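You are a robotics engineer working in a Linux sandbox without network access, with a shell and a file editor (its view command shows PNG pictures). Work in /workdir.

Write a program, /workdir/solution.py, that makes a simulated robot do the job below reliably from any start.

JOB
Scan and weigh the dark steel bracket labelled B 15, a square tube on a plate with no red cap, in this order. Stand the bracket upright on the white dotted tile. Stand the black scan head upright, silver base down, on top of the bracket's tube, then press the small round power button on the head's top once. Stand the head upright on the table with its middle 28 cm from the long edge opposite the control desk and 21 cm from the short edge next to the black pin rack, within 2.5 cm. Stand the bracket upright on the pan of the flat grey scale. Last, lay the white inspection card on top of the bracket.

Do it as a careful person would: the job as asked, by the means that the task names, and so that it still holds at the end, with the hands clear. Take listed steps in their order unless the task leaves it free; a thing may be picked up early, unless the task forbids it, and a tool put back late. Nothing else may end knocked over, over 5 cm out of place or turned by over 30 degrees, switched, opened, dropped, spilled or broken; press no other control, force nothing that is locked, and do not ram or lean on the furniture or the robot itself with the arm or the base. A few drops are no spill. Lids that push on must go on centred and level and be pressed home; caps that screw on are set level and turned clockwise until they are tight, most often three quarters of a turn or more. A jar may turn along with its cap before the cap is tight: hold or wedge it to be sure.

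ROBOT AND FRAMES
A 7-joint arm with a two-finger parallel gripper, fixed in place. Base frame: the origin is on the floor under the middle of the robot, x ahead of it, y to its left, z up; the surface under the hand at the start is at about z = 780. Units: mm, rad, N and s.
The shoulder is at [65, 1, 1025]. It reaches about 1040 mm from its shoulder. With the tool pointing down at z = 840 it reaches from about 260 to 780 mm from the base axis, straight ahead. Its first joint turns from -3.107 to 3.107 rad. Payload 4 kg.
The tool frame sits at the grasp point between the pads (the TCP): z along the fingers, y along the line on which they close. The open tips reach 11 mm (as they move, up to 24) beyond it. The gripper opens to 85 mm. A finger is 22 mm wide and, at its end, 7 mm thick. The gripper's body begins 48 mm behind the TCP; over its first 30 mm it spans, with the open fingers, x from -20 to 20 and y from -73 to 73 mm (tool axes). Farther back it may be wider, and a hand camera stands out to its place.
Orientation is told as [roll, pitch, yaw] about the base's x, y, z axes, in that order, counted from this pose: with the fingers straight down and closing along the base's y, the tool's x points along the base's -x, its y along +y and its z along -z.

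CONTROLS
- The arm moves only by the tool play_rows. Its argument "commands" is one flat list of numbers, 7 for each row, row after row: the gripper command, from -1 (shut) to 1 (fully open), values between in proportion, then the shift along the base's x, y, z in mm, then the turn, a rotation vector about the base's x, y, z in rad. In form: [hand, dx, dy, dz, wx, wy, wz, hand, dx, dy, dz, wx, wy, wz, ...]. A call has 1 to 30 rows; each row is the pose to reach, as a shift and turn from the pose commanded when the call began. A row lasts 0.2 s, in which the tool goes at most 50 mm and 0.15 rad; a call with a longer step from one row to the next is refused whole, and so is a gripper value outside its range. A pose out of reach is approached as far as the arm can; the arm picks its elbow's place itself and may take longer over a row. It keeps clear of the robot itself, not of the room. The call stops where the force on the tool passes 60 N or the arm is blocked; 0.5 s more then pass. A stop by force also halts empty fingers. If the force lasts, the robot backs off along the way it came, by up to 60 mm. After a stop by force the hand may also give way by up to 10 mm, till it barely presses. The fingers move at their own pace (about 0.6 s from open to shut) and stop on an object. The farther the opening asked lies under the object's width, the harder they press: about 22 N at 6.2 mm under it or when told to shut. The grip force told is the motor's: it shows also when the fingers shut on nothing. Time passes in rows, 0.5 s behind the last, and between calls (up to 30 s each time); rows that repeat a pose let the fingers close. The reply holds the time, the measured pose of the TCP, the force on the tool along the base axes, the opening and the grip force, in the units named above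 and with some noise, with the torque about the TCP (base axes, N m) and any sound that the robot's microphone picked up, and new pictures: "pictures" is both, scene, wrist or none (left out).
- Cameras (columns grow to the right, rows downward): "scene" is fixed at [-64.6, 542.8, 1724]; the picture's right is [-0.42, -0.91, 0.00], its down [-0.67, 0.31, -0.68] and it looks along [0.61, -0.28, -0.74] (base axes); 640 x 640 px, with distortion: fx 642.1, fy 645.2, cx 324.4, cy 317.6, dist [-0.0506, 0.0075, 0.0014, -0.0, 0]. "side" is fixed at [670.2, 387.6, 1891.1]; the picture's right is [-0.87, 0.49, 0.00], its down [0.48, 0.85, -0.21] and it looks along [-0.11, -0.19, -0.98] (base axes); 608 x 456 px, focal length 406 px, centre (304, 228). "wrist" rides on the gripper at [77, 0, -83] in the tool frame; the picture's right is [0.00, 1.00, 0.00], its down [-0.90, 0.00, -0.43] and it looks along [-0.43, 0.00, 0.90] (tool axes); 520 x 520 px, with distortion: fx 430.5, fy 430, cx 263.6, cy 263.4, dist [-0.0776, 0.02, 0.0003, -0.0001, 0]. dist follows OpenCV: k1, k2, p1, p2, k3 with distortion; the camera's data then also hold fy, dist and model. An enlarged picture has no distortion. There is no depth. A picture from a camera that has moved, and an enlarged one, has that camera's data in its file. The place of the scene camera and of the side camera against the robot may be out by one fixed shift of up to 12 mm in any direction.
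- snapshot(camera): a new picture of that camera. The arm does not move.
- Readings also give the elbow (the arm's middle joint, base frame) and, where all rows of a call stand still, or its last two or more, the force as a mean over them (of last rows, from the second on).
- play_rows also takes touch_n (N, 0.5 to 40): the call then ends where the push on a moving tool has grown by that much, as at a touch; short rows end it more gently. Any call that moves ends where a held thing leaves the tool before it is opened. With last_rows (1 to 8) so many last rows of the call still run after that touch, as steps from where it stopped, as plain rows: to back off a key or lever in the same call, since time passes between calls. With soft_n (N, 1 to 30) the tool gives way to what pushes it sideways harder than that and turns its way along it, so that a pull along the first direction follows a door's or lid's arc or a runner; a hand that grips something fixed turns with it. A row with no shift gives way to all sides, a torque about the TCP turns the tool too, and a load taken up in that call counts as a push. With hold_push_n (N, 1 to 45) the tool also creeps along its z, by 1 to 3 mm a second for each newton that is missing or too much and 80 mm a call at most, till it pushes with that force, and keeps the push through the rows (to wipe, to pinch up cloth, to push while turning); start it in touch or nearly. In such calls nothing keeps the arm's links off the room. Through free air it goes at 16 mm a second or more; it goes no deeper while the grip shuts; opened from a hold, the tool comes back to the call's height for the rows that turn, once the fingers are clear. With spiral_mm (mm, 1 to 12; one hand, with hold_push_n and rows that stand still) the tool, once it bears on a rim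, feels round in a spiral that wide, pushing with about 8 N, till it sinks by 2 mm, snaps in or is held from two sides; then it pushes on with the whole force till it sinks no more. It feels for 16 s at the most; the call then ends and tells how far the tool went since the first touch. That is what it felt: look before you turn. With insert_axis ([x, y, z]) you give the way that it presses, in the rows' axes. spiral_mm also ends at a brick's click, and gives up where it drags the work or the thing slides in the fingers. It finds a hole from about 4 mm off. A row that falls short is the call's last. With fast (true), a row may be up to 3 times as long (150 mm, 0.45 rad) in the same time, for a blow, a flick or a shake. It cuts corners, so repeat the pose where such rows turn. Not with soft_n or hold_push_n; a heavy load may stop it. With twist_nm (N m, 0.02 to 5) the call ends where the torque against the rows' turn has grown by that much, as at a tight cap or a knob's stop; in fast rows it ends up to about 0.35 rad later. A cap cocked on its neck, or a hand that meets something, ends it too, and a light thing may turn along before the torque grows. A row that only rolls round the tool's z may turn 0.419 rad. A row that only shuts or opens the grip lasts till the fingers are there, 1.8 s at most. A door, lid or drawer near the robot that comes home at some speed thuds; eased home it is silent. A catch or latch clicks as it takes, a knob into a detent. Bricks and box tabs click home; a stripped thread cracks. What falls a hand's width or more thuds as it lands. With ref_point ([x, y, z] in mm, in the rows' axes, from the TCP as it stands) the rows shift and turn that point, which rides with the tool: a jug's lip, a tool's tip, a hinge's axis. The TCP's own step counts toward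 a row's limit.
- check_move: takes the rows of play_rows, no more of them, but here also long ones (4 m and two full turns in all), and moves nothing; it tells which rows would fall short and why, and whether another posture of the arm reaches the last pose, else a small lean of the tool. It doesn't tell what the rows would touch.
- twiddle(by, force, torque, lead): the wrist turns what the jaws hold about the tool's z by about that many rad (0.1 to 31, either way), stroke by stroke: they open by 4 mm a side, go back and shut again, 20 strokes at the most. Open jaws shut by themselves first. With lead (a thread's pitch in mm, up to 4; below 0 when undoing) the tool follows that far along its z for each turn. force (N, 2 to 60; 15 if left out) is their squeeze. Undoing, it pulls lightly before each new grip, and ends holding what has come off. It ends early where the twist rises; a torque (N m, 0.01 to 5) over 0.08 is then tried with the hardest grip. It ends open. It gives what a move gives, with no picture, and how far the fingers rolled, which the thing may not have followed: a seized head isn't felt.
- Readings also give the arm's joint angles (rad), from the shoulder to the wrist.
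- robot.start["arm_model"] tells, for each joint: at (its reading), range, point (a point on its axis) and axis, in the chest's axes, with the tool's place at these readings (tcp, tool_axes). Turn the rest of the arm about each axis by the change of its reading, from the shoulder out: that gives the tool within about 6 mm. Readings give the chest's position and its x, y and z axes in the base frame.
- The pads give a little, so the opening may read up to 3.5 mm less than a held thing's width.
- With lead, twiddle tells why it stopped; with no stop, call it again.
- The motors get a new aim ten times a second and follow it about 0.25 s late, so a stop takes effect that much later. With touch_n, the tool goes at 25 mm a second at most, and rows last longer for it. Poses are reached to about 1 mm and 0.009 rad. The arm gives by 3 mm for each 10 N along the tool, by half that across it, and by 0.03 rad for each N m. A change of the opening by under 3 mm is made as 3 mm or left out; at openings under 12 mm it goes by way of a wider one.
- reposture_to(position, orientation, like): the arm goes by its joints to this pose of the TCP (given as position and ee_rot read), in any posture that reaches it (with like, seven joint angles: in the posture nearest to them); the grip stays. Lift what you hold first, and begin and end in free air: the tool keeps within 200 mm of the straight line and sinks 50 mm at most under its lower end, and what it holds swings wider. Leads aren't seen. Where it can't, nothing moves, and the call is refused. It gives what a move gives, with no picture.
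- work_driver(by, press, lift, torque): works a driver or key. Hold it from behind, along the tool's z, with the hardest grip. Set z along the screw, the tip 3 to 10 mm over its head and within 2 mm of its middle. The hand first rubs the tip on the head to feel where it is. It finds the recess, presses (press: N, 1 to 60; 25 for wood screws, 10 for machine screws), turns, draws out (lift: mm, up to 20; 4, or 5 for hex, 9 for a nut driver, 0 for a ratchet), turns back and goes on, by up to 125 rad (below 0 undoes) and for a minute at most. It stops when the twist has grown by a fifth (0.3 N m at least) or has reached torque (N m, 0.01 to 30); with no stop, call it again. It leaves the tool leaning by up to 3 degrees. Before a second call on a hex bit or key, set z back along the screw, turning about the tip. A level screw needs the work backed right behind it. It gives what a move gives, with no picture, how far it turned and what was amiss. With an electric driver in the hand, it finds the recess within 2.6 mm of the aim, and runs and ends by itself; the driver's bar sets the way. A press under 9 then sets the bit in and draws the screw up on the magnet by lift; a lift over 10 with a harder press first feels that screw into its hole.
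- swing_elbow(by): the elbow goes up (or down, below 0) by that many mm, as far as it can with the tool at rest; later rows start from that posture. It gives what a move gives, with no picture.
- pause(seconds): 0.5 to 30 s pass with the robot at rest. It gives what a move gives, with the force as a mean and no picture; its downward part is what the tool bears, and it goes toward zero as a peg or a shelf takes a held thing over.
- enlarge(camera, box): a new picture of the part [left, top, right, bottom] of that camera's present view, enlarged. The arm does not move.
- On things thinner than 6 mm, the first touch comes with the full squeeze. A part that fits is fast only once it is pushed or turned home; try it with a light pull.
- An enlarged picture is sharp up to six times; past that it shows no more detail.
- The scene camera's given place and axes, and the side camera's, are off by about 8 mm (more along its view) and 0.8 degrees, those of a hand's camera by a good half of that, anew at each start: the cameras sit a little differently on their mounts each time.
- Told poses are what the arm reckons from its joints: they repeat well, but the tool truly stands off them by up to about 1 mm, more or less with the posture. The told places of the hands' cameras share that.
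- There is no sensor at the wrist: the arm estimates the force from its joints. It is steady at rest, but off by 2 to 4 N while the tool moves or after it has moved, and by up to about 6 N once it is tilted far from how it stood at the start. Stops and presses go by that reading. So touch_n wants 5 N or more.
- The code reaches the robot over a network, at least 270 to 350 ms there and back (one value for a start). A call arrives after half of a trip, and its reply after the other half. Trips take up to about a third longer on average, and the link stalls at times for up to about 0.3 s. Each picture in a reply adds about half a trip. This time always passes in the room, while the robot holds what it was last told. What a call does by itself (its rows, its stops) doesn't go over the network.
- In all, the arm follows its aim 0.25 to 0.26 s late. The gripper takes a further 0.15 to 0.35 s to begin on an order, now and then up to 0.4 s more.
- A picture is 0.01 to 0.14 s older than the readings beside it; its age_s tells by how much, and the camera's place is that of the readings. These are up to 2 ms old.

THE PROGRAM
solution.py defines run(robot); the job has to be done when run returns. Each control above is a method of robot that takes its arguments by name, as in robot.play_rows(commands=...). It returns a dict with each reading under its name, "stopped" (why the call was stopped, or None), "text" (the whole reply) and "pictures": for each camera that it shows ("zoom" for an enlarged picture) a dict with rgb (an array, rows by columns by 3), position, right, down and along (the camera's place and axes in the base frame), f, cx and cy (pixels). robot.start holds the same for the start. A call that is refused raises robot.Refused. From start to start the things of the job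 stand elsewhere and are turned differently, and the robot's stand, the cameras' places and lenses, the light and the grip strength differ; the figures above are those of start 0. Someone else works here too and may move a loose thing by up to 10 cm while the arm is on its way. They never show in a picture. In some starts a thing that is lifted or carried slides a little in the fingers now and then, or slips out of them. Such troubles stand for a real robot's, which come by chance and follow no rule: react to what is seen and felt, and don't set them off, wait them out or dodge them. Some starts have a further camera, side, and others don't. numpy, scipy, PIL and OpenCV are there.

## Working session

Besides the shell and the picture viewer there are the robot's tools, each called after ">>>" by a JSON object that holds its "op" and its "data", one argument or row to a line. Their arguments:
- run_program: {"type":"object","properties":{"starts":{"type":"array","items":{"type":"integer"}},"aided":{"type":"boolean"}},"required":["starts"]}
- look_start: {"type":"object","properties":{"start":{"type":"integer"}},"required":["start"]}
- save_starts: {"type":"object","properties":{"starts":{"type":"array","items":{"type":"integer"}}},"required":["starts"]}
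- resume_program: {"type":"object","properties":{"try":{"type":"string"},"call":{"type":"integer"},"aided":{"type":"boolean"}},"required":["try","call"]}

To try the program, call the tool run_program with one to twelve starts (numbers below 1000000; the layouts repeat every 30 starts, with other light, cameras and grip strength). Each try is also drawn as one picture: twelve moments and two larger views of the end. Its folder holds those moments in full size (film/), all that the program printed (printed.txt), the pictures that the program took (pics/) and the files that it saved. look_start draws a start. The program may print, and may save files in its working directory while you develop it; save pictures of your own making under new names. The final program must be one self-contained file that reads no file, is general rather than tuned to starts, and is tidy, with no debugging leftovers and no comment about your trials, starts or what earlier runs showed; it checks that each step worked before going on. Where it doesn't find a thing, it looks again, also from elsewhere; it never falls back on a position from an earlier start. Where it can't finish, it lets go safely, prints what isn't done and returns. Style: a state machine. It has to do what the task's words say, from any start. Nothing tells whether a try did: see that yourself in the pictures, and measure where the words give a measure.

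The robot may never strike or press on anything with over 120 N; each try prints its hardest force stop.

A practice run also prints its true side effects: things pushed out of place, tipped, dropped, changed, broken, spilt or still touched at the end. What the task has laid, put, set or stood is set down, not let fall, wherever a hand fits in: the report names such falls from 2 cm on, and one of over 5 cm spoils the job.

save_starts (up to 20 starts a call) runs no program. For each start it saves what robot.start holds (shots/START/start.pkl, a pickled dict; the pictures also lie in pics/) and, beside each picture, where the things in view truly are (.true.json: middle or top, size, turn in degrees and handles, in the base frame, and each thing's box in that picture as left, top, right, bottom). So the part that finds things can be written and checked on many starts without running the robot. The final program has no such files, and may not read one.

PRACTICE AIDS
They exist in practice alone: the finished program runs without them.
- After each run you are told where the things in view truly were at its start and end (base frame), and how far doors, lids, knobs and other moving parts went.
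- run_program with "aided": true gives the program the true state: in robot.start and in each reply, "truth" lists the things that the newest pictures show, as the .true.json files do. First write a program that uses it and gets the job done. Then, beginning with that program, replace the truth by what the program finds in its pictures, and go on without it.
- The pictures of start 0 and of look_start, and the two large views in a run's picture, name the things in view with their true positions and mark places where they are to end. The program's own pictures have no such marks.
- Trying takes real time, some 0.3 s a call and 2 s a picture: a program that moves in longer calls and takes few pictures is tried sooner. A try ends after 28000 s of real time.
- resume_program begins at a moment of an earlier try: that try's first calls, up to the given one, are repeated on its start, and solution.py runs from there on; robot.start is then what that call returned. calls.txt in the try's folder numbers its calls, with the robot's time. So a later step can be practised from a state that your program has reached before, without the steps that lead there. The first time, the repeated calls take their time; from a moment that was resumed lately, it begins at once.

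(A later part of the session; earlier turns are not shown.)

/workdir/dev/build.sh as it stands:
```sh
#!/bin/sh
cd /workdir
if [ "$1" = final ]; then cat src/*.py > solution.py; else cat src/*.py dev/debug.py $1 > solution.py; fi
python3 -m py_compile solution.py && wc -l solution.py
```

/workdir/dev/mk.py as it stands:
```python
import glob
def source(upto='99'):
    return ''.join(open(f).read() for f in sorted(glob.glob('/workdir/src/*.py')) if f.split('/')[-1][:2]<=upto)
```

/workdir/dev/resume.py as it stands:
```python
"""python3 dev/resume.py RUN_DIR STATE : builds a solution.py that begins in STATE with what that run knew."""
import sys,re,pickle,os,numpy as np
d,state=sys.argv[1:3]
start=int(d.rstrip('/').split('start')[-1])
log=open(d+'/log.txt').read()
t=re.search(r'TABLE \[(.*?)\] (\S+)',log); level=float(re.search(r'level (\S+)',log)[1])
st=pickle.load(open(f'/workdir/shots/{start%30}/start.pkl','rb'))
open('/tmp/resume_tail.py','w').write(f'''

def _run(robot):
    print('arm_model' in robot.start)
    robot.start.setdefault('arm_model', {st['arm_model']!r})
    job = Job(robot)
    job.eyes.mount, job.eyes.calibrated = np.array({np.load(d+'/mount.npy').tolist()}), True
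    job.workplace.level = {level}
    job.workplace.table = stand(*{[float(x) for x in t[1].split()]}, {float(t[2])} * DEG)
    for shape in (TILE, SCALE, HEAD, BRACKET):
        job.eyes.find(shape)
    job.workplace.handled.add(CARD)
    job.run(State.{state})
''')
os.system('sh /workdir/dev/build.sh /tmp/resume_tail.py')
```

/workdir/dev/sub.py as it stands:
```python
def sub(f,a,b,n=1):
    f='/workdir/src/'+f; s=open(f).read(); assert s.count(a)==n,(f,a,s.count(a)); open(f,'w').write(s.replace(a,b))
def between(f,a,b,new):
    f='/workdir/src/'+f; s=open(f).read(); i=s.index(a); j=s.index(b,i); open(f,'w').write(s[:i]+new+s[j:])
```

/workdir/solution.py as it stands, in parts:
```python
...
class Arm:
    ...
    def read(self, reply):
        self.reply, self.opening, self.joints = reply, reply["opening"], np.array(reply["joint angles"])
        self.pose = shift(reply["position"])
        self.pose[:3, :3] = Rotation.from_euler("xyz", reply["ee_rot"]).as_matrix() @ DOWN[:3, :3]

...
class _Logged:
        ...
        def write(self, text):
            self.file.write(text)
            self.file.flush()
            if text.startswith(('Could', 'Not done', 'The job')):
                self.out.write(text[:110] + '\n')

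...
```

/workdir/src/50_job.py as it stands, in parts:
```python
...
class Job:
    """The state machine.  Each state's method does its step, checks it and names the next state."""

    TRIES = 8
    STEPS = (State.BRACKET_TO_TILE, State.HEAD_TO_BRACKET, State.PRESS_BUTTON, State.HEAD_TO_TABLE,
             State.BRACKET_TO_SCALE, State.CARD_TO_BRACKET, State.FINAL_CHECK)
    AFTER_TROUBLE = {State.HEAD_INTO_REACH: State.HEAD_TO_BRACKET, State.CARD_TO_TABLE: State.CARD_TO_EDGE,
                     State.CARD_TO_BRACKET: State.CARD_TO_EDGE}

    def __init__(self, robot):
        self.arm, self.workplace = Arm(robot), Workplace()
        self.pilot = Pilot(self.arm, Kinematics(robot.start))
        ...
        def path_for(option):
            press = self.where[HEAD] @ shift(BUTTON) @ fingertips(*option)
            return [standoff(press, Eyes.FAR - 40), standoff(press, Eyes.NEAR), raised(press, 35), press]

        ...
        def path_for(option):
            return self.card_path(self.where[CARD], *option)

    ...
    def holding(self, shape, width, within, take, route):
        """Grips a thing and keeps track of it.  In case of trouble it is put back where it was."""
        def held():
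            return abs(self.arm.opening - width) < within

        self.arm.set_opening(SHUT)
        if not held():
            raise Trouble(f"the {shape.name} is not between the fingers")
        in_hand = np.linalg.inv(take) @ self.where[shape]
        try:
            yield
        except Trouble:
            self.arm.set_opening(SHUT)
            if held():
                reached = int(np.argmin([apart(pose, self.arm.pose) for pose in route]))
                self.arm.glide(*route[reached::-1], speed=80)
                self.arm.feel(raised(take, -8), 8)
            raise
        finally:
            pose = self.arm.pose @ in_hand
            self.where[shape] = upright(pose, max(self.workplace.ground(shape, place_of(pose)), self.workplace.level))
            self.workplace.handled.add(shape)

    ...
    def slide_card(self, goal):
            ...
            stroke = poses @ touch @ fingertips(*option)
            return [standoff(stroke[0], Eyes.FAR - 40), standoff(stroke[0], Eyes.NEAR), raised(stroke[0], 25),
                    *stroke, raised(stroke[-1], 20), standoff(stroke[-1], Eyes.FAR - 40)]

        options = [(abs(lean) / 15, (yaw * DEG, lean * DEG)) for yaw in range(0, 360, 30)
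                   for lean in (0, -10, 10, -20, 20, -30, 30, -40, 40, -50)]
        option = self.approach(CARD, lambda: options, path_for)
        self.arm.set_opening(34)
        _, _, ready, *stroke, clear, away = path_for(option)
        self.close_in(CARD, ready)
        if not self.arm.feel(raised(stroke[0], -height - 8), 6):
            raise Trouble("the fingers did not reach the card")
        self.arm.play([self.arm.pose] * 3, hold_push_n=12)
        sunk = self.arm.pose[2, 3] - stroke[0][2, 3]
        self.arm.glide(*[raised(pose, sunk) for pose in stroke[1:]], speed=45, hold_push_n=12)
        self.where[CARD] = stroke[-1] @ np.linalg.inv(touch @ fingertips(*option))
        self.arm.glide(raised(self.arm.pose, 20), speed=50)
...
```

```bash
cd /workdir; d=$(ls -d runs/* | tail -1); echo $d; grep "hold_push\|STATE\|Could\|The job" $d/log.txt | sed 's/T\[[^]]*\]//; s/q [-0-9. ]*//' | cut -c1-200 | head -50;  python3 dev/resume.py runs/023_start126 CARD_TO_EDGE
```

```text
runs/029_start141
STATE card_to_edge cpu 14
STATE card_to_table cpu 19
   . 25 995s play 3 {'hold_push_n': 12} p[524.3, 316.7, 817.3] F[-2.9, -1.6, 11.4]  op 34.0 0.9 
   . 26 998s play 11 {'hold_push_n': 12} p[474.6, 346.2, 808.3] F[0.4, -0.8, 9.1]  op 34.4 1.2 [card (522.0, 318.0, 792.0, 152.0, 12)]
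STATE card_to_table cpu 28
   . 39 1031s play 3 {'hold_push_n': 12} p[519.9, 320.4, 817.0] F[-4.3, 0.8, 12.1]  op 34.4 0.8 
   . 40 1034s play 11 {'hold_push_n': 12} p[479.5, 360.3, 808.7] F[0.0, -1.4, 10.2]  op 34.4 2.7 [card (519.0, 322.0, 792.0, 152.0, 11)]
STATE card_to_table cpu 35
   . 53 1066s play 3 {'hold_push_n': 12} p[520.3, 322.3, 817.2] F[-2.8, 1.1, 11.7]  op 35.1 1.3 
   . 54 1069s play 11 {'hold_push_n': 12} p[479.8, 361.8, 809.1] F[-0.2, -0.6, 9.9]  op 34.4 2.0 [card (516.0, 325.0, 791.0, 153.0, 11)]
STATE card_to_table cpu 43
   . 67 1102s play 3 {'hold_push_n': 12} p[519.0, 323.7, 817.0] F[-1.0, -0.9, 9.9]  op 33.7 0.4 
   . 68 1104s play 9 {'hold_push_n': 12} p[483.0, 332.4, 812.3] F[1.2, -0.6, 10.9]  op 33.7 1.4 [card (507.0, 327.0, 790.0, 154.0, 9)]
STATE card_to_table cpu 51
   . 81 1137s play 3 {'hold_push_n': 12} p[507.6, 326.5, 815.7] F[-1.0, 1.2, 10.6]  op 34.8 0.9 
   . 82 1140s play 9 {'hold_push_n': 12} p[479.2, 354.0, 804.9] F[0.3, -0.1, 9.8]  op 34.8 0.1 [card (497.0, 337.0, 781.0, 157.0, 0)]
STATE card_to_edge cpu 56
   . 98 1180s play 3 {'hold_push_n': 12} p[518.2, 327.5, 805.1] F[-2.4, 0.1, 11.7]  op 34.8 0.4 
   . 99 1185s play 19 {'hold_push_n': 12} p[389.9, 329.4, 804.6] F[1.5, 1.5, 12.5]  op 34.8 2.4 [card (392.0, 341.0, 781.0, 157.0, 0)]
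   . 112 1217s play 3 {'hold_push_n': 12} p[410.7, 331.0, 804.9] F[-2.0, 0.5, 11.9]  op 34.8 0.5 
   . 113 1222s play 19 {'hold_push_n': 12} p[283.3, 314.9, 804.9] F[3.0, 1.4, 12.5]  op 34.0 1.9 [card (268.0, 329.0, 781.0, 154.0, 0)]
   . 126 1250s play 3 {'hold_push_n': 12} p[284.0, 313.9, 807.2] F[0.0, -0.4, 11.6]  op 34.8 1.5 
   . 127 1256s play 23 {'hold_push_n': 12} p[207.7, 165.6, 807.5] F[0.6, 3.2, 6.8]  op 34.4 0.6 [card (194.0, 194.0, 781.0, 155.0, 0)]
STATE card_to_bracket cpu 68
STATE final_check cpu 73
STATE head_to_table cpu 81
STATE final_check cpu 87
The job is done.
1570 solution.py
```

>>> {"op": "resume_program", "data": {
  "try": "023_start126",
  "call": 396,
  "aided": true
}}

```text
start 126: the program ran to its end; ended at 1446 s after 159 calls; force stops 0; side effects: none; picture: runs/030_start126/film.png
truly, at the start (base frame, mm): welded bracket middle [404.0, 55.0, 815.0], turned -135.0 degrees; calibration tile middle [342.0, 301.0, 788.0], turned -33.0 degrees; black scan head middle [579.0, 78.0, 868.0], turned -90.0 degrees; scan head power button middle [598.0, 30.0, 923.0], slid to -0.0 (shut 0.0, open 2.0); welding table top top [715.0, 440.0, 780.0], turned 180.0 degrees; parts scale pan top [634.0, 362.0, 798.0], turned 180.0 degrees; index card middle [604.0, 552.0, 781.0], turned -180.0 degrees; pack catch lever middle [579.0, 89.0, 964.0], turned to 0.0 degrees (shut 0.0, open 90.0); battery pack middle [579.0, 116.0, 939.0], turned -90.0 degrees
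truly, at the end (base frame, mm): welded bracket middle [632.0, 359.0, 833.0], turned -124.0 degrees; calibration tile middle [342.0, 301.0, 788.0], turned -33.0 degrees; black scan head middle [552.0, -19.0, 868.0], turned -130.0 degrees; scan head power button middle [535.0, -69.0, 923.0], slid to -0.0 (shut 0.0, open 2.0); welding table top top [715.0, 440.0, 780.0], turned 180.0 degrees; parts scale pan top [634.0, 362.0, 798.0], turned 180.0 degrees; index card middle [634.0, 367.0, 869.0], turned 175.0 degrees; pack catch lever middle [559.0, -11.0, 964.0], turned to 0.0 degrees (shut 0.0, open 90.0); battery pack middle [576.0, 10.0, 939.0], turned -130.0 degrees; large go gauge pin middle [855.0, 20.0, 817.0], turned 180.0 degrees; large no-go gauge pin middle [855.0, -34.0, 817.0], turned -160.0 degrees
truly, parts that move: scan head power button slides from 0 (shut) to 2 (open) mm: -0 at the start, -0 to -0 on the way, -0 at the end; pack catch lever turns from 0 (shut) to 90 (open) degrees: 0 at the start, 0 to 0 on the way, 0 at the end; parts scale tare button slides from 0 (shut) to 2 (open) mm: -0 at the start, -0 to -0 on the way, -0 at the end; emergency stop button slides from 0 (shut) to 8 (open) mm: 0 at the start, 0 to 0 on the way, 0 at the end; reset button slides from 0 (shut) to 4 (open) mm: -0 at the start, -0 to -0 on the way, -0 at the end; far clamp lever turns from 0 (shut) to 90 (open) degrees: 0 at the start, 0 to 0 on the way, 0 at the end; near clamp lever turns from 0 (shut) to 90 (open) degrees: 0 at the start, 0 to 0 on the way, 0 at the end
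The job is done.
```

```bash
cd /workdir; d=$(ls -d runs/* | tail -1); echo $d; grep "hold_push\|STATE\|Could\|The job" $d/log.txt | sed 's/T\[[^]]*\]//; s/q [-0-9. ]*//' | cut -c1-200 | head -50
```

```text
runs/030_start126
STATE card_to_edge cpu 14
STATE card_to_table cpu 21
   . 30 1122s play 3 {'hold_push_n': 12} p[512.0, 448.4, 818.5] F[-0.3, -2.1, 8.6]  op 34.3 1.4 
   . 31 1125s play 13 {'hold_push_n': 12} p[454.0, 502.4, 806.1] F[0.8, -4.3, 9.7]  op 34.0 0.9 [card (511.0, 454.0, 793.0, 162.0, 12)]
STATE card_to_table cpu 27
   . 44 1158s play 3 {'hold_push_n': 12} p[506.9, 457.1, 817.5] F[-0.8, -2.6, 9.5]  op 34.9 1.6 
   . 45 1161s play 11 {'hold_push_n': 12} p[458.2, 484.5, 807.5] F[2.4, -2.6, 9.1]  op 34.3 1.4 [card (504.0, 458.0, 792.0, 162.0, 11)]
STATE card_to_table cpu 32
   . 58 1191s play 3 {'hold_push_n': 12} p[501.5, 460.8, 816.7] F[-1.0, -2.4, 9.6]  op 34.3 1.6 
   . 59 1194s play 11 {'hold_push_n': 12} p[461.9, 499.8, 808.2] F[1.8, -4.0, 11.1]  op 34.3 2.0 [card (497.0, 466.0, 791.0, 162.0, 10)]
STATE card_to_table cpu 37
   . 72 1224s play 3 {'hold_push_n': 12} p[498.0, 467.0, 816.4] F[-1.3, -1.7, 10.4]  op 34.3 2.0 
   . 73 1226s play 9 {'hold_push_n': 12} p[468.0, 484.3, 811.1] F[4.6, -2.4, 10.9]  op 34.3 1.3 [card (486.0, 472.0, 789.0, 163.0, 8)]
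STATE card_to_table cpu 42
   . 86 1256s play 3 {'hold_push_n': 12} p[493.0, 471.9, 815.2] F[-3.6, -3.7, 10.7]  op 35.2 2.5 
   . 87 1259s play 9 {'hold_push_n': 12} p[476.3, 504.5, 805.1] F[1.8, -3.8, 13.0]  op 34.9 2.5 [card (479.0, 490.0, 781.0, 164.0, 0)]
STATE card_to_edge cpu 46
   . 102 1297s play 3 {'hold_push_n': 12} p[499.2, 484.9, 805.3] F[-2.5, -0.8, 11.6]  op 34.0 1.0 
   . 103 1302s play 19 {'hold_push_n': 12} p[423.2, 591.7, 805.2] F[2.4, -2.8, 10.7]  op 34.3 1.7 [card (409.0, 583.0, 781.0, 178.0, 0)]
   . 116 1330s play 3 {'hold_push_n': 12} p[435.0, 583.2, 807.3] F[-2.2, -0.8, 9.4]  op 34.3 0.4 [card (408.0, 584.0, 781.0, 179.0, 0)]
   . 117 1336s play 26 {'hold_push_n': 12} p[319.3, 740.3, 807.0] F[1.5, -2.5, 13.3]  op 35.5 2.7 [card (301.0, 724.0, 781.0, -156.0, 0)]
   . 118 1338s play 1 {'hold_push_n': 12} p[319.0, 740.6, 807.0] F[1.3, -2.2, 13.5]  op 35.5 2.1 
   . 131 1363s play 3 {'hold_push_n': 12} p[322.3, 738.6, 807.5] F[-2.5, -3.3, 8.7]  op 33.7 0.8 [card (298.0, 728.0, 781.0, -155.0, 0)]
   . 132 1365s play 6 {'hold_push_n': 12} p[318.6, 742.5, 807.5] F[3.1, -3.7, 12.7]  op 34.9 1.9 [card (295.0, 731.0, 781.0, -155.0, 0)]
STATE card_to_bracket cpu 55
STATE final_check cpu 58
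The job is done.
```

```bash
cd /workdir; grep -o "\[\(tile\|scale\) ([^)]*)\]" runs/*/log.txt | head -20; echo ---; grep -h "^Could" runs/01[5-9]*/log.txt runs/02[01]*/log.txt | sort | uniq -c | sort -rn; echo ---; awk 'length > 120 {print FILENAME": "FNR": "length}' src/*.py; python3 -m pyflakes --version 2>/dev/null; python3 -m pylint --version 2>/dev/null | head -1
```

```text
runs/016_start27/log.txt:[scale (696.0, 262.0, 798.0, -180.0, 0)]
runs/023_start141/log.txt:[tile (438.0, 188.0, 788.0, 107.0, 0)]
---
      9 Could not lay the card on the bracket: the card does not stand out over the table's edge.
      6 Could not stand the bracket on the tile: the bracket is not where it was seen.
      6 Could not slide the scan head to where the arm can lift it: there is nothing to set it on.
      5 Could not slide the card over the table's edge: the card is nowhere to be seen.
      4 Could not slide the card over the table's edge: the arm has no way to get there.
      2 Could not slide the card over the table's edge: the card is not where it was seen.
      1 Could not stand the bracket on the tile: the bracket stands off its place.
      1 Could not stand the bracket on the tile: a move was cut short (stopped in row 14: the held thing left the tool; the commanded pose is now the measured one).
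      1 Could not stand the bracket on the scale: the arm has no way to get there.
      1 Could not lay the card on the bracket: a move was cut short (stopped in row 20: the held thing left the tool; the commanded pose is now the measured one).
---
```

```bash
cd /workdir; cat > /tmp/e.py <<'EOF'
exec(open('/workdir/dev/sub.py').read())
sub('50_job.py','''            yield
        except Trouble:''','''            yield
        except (Trouble, self.arm.robot.Refused):''')
sub('50_job.py','TRIES = 8','TRIES = 10')
import glob
for i,f in enumerate(sorted(glob.glob('/workdir/src/*.py'))):
    s=open(f).read().strip('\n')+'\n'
    open(f,'w').write(('\n\n' if i else '')+s)
EOF
python3 /tmp/e.py; sh dev/build.sh final; cat > dev/unused.py <<'EOF'
import ast,re,collections
src=open('/workdir/solution.py').read(); t=ast.parse(src)
loads=collections.Counter()
for n in ast.walk(t):
    if isinstance(n,ast.Name) and isinstance(n.ctx,ast.Load): loads[n.id]+=1
    if isinstance(n,ast.Attribute) and isinstance(n.ctx,ast.Load): loads[n.attr]+=1
for n in ast.walk(t):
    if isinstance(n,(ast.FunctionDef,ast.ClassDef)) and not loads[n.name] and not n.name.startswith('__'): print('def',n.name)
    if isinstance(n,ast.Name) and isinstance(n.ctx,ast.Store) and not loads[n.id] and n.id!='_': print('var',n.id,n.lineno)
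    if isinstance(n,ast.Attribute) and isinstance(n.ctx,ast.Store) and not loads[n.attr]: print('attr',n.attr,n.lineno)
    if isinstance(n,ast.FunctionDef):
        used={m.id for m in ast.walk(n) if isinstance(m,ast.Name) and isinstance(m.ctx,ast.Load)}
        for a in n.args.args:
            if a.arg not in used and a.arg!='self': print('arg',n.name,a.arg)
        for m in ast.walk(n):
            if isinstance(m,ast.Name) and isinstance(m.ctx,ast.Store) and m.id not in used and m.id!='_': print('local',n.name,m.id)
print([ (i+1,len(l)) for i,l in enumerate(src.split('\n')) if len(l)>120]); print(re.findall(r'\n{4,}',src))
EOF
python3 dev/unused.py; export OMP_NUM_THREADS=1 OPENBLAS_NUM_THREADS=1; (python3 dev/mock.py 0 15 > /tmp/m1.txt 2>&1 & python3 dev/mock.py 15 30 > /tmp/m2.txt 2>&1; wait); cat /tmp/m1.txt /tmp/m2.txt | cut -c1-150 | tail -40
```

```text
1421 solution.py
def survey
def bracket_to_tile
def head_into_reach
def head_to_bracket
def press_button
def head_to_table
def bracket_to_scale
def card_to_table
def card_to_edge
def card_to_bracket
def final_check
local slide_card clear
[]
[]
 0  38s 106 |BT 1.4 J 0.4 |HB 0.5 1.9 J |PB 0.8 |HT 0.3 |BS 0.0 0.4 |CE 0.0 1.6 1.3 1.3 1.3 |CB 0.0 0.7 |FC 0.0 0.5
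 1  44s 129 |BT 0.2 0.3 |HB 0.4 NONE |HR 10.1(skew 12) J |HB 0.4 0.7 |PB 1.2 |HT 1.3 |BS 0.0 0.0 |CE 0.0 4.7 1.3 0.0 0.0 0.8 |CB 0.0 2.8 J |FC 0.0 0.6
 2  37s 119 |BT 1.4 J 0.8 |HB 0.4 NONE |HR 1.6 J |HB 0.4 0.8 |PB 1.3 |HT 1.2 |BS 0.0 0.0 |CE 0.0 2.8 0.0 0.0 0.0 |CB 0.0 2.1 |FC 0.0 0.5
 3  42s 121 |BT 1.0 1.0 J |HB 0.0 NONE |HR 1.7(skew 3) |HB 0.3 2.3 J |PB 0.5 |HT 0.5 |BS 0.0 0.5 |CE 0.0 2.2 0.0 0.2 1.3 |CB 0.0 0.6 |FC 0.0 0.5
 4  45s 107 |BT 1.7 J 0.6 |HB 0.6 NONE |HR 0.3 |HB 0.5 1.2 |PB 0.9 |HT 0.5 |BS 0.0 0.4 |CE 0.0 4.0 1.3 1.3 |CB 0.0 3.4 J |FC 0.0 0.4
 5  43s 115 |BT 0.1 1.5 |HB 0.0 1.9 J |PB 2.9 J |HT 3.2 |BS 0.0 0.5 |CE 0.2 4.8 0.0 0.0 0.0 0.7 |CB 0.0 3.1 J |FC 0.0 0.5
 6  29s 107 |BT 0.0 0.0 |HB 0.0 2.0 J |PB 0.9 |HT 1.2 |BS 0.1 0.0 |CE 0.0 1.5 1.3 0.7 0.8 |CB 0.0 0.6 |FC 0.0 0.5
 7  31s 105 |BT 0.3 0.0 |HB 0.5 1.8 J |PB 0.9 |HT 0.6 |BS 0.0 0.4 |CE 0.0 2.4 0.7 0.0 0.0 |CB 0.0 1.5 |FC 0.0 0.5
 8  41s 112 |BT 0.0 0.0 |HB 0.0 NONE |HR 1.5 J |HB 0.1 2.3 |PB 0.2 |HT 0.1 |BS 0.0 0.7 |CE 0.0 3.4 0.0 0.0 |CB 0.0 2.0 |FC 0.0 0.5
 9  30s 107 |BT 0.2 0.0 |HB 0.5 3.2 J |PB 0.6 |HT 0.9 |BS 0.2 0.4 |CE 0.0 1.6 1.3 1.3 1.3 |CB 0.0 0.7 |FC 0.0 0.5
10  41s 105 |BT 0.0 0.5 |HB 0.0 2.1 J |PB 3.2 J |HT 4.0 |BS 0.8 0.5 |CE 0.0 4.0 0.0 0.7 2.0 |CB 0.0 2.5 J |FC 0.1 0.5
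11  40s 97 |BT 0.0 0.4 |HB 0.0 2.2 J |PB 0.6 |HT 0.7 |BS 0.0 0.9 |CE 0.0 1.0 1.3 1.3 |CB 0.0 0.6 |FC 0.0 0.4
12  55s 109 |BT 0.2 0.0 |HB 0.4 NONE |HR 1.4 J |HB 0.4 1.7 |PB 2.1 |HT 4.8 |BS 0.0 0.8 |CE 0.0 2.6 2.0 1.3 |CB 0.0 2.3 J |FC 0.0 0.5
13  40s 120 |BT 0.0 0.0 |HB 0.2 NONE |HR 1.4 J |HB 0.2 0.1 |PB 0.4 |HT 1.0 |BS 0.0 0.4 |CE 0.3 2.3 0.0 0.0 0.0 |CB 0.0 0.9 |FC 0.0 0.5
14  24s 97 |BT 0.0 0.4 |HB 0.0 8.4 J |PB 0.4 |HT 0.4 |BS 0.0 0.0 |CE 0.0 3.1 0.0 0.7 |CB 0.0 2.4 J |FC 0.0 0.6
15  41s 110 |BT 0.0 0.0 |HB 0.4 NONE |HR 0.9 |HB 0.7 1.3 J |PB 1.6 |HT 2.0 |BS 0.3 0.0 |CE 0.0 1.8 2.0 0.7 |CB 0.0 2.0 |FC 0.0 0.5
16  34s 109 |BT 0.5 0.2 |HB 0.5 2.8 J |PB 1.7 |HT 1.1 |BS 0.0 0.4 |CE 0.0 2.0 0.7 0.7 1.3 |CB 0.0 0.9 |FC 0.0 0.4
17  35s 107 |BT 0.0 0.2 |HB 0.0 3.4 J |PB 0.7 |HT 0.5 |BS 0.5 0.0 |CE 0.2 3.2 0.0 0.7 0.8 |CB 0.5 3.9 J |FC 0.7 0.4
18  51s 121 |BT 1.4 0.1 |HB 0.6 NONE |HR 1.1 J |HB 0.0 0.7 |PB 0.4 |HT 0.3 |BS 0.0 0.4 |CE 0.0 3.3 2.0 1.3 1.3 |CB 0.0 2.4 J |FC 0.0 0.5
19  33s 111 |BT 0.4 0.4 |HB 0.0 1.3 |PB 1.0 |HT 2.2 J |BS 0.0 0.4 |CE 0.0 1.7 1.3 1.3 1.3 |CB 0.0 0.6 |FC 0.0 0.5
20  38s 113 |BT 0.0 0.0 |HB 0.0 NONE |HR 3.5(skew 6) |HB 0.0 0.3 |PB 0.4 |HT 0.2 |BS 0.0 0.0 |CE 0.0 2.5 1.3 1.3 |CB 0.0 2.1 J |FC 0.0 0.6
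21  31s 103 |BT 1.0 J 0.2 |HB 0.0 3.3 J |PB 0.6 |HT 1.0 |BS 0.1 0.0 |CE 0.0 4.3 0.0 0.0 0.7 |CB 0.0 2.7 |FC 0.0 0.4
22  32s 97 |BT 0.2 0.0 |HB 0.4 1.7 J |PB 0.5 |HT 0.3 |BS 0.0 0.4 |CE 0.0 1.6 0.7 0.7 |CB 0.0 0.9 |FC 0.0 0.5
23  46s 121 |BT 0.0 0.2 |HB 0.1 NONE |HR 1.2 J |HB 0.2 1.8 |PB 0.2 |HT 0.4 |BS 0.0 0.4 |CE 0.0 2.4 2.0 1.3 0.0 |CB 0.0 2.1 |FC 0.0 0.5
24  38s 118 |BT 0.0 0.0 |HB 0.0 1.7 J |PB 0.7 |HT 0.9 |BS 0.0 0.4 |CE 0.4 3.7 1.3 0.0 0.0 0.0 |CB 0.0 2.8 |FC 0.0 0.4
25  35s 110 |BT 0.2 0.2 |HB 0.4 1.8 J |PB 0.1 |HT 0.2 |BS 0.0 0.4 |CE 0.0 1.4 2.0 1.3 0.7 |CB 0.0 0.8 |FC 0.0 0.5
26  51s 121 |BT 0.0 0.0 |HB 0.0 NONE |HR 0.5 |HB 0.1 2.8 J |PB 0.0 |HT 0.7 |BS 0.0 0.8 |CE 0.5 3.0 0.0 0.0 0.0 |CB 0.0 1.4 |FC 0.0 0.5
27  37s 111 |BT 0.2 0.0 |HB 0.4 NONE |HR 6.5(skew 12) |HB 0.4 0.7 |PB 2.0 |HT 3.5 |BS 0.7 0.0 |CE 0.0 2.5 1.3 0.7 |CB 0.0 1.1 |FC 0.0 0.6
28  40s 121 |BT 0.0 0.0 |HB 0.4 NONE |HR 1.5 J |HB 0.4 1.8 |PB 0.4 |HT 0.3 |BS 0.0 0.8 |CE 0.1 0.9 2.0 1.3 0.8 |CB 0.0 0.6 |FC 0.0 0.5
29  34s 95 |BT 0.4 0.9 |HB 0.0 2.5 J |PB 0.2 |HT 0.3 |BS 0.4 0.0 |CE 0.0 3.4 0.0 0.7 |CB 0.5 3.3 J |FC 0.9 0.5
```

```bash
cd /workdir; python3 - <<'EOF'
exec(open('/workdir/dev/sub.py').read())
sub('50_job.py','_, _, ready, *stroke, clear, away = path_for(option)','_, _, ready, *stroke, _, away = path_for(option)')
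EOF
sh dev/build.sh final; cp solution.py dev/final_v1.py; sh dev/build.sh
```

```text
1421 solution.py
1557 solution.py
```

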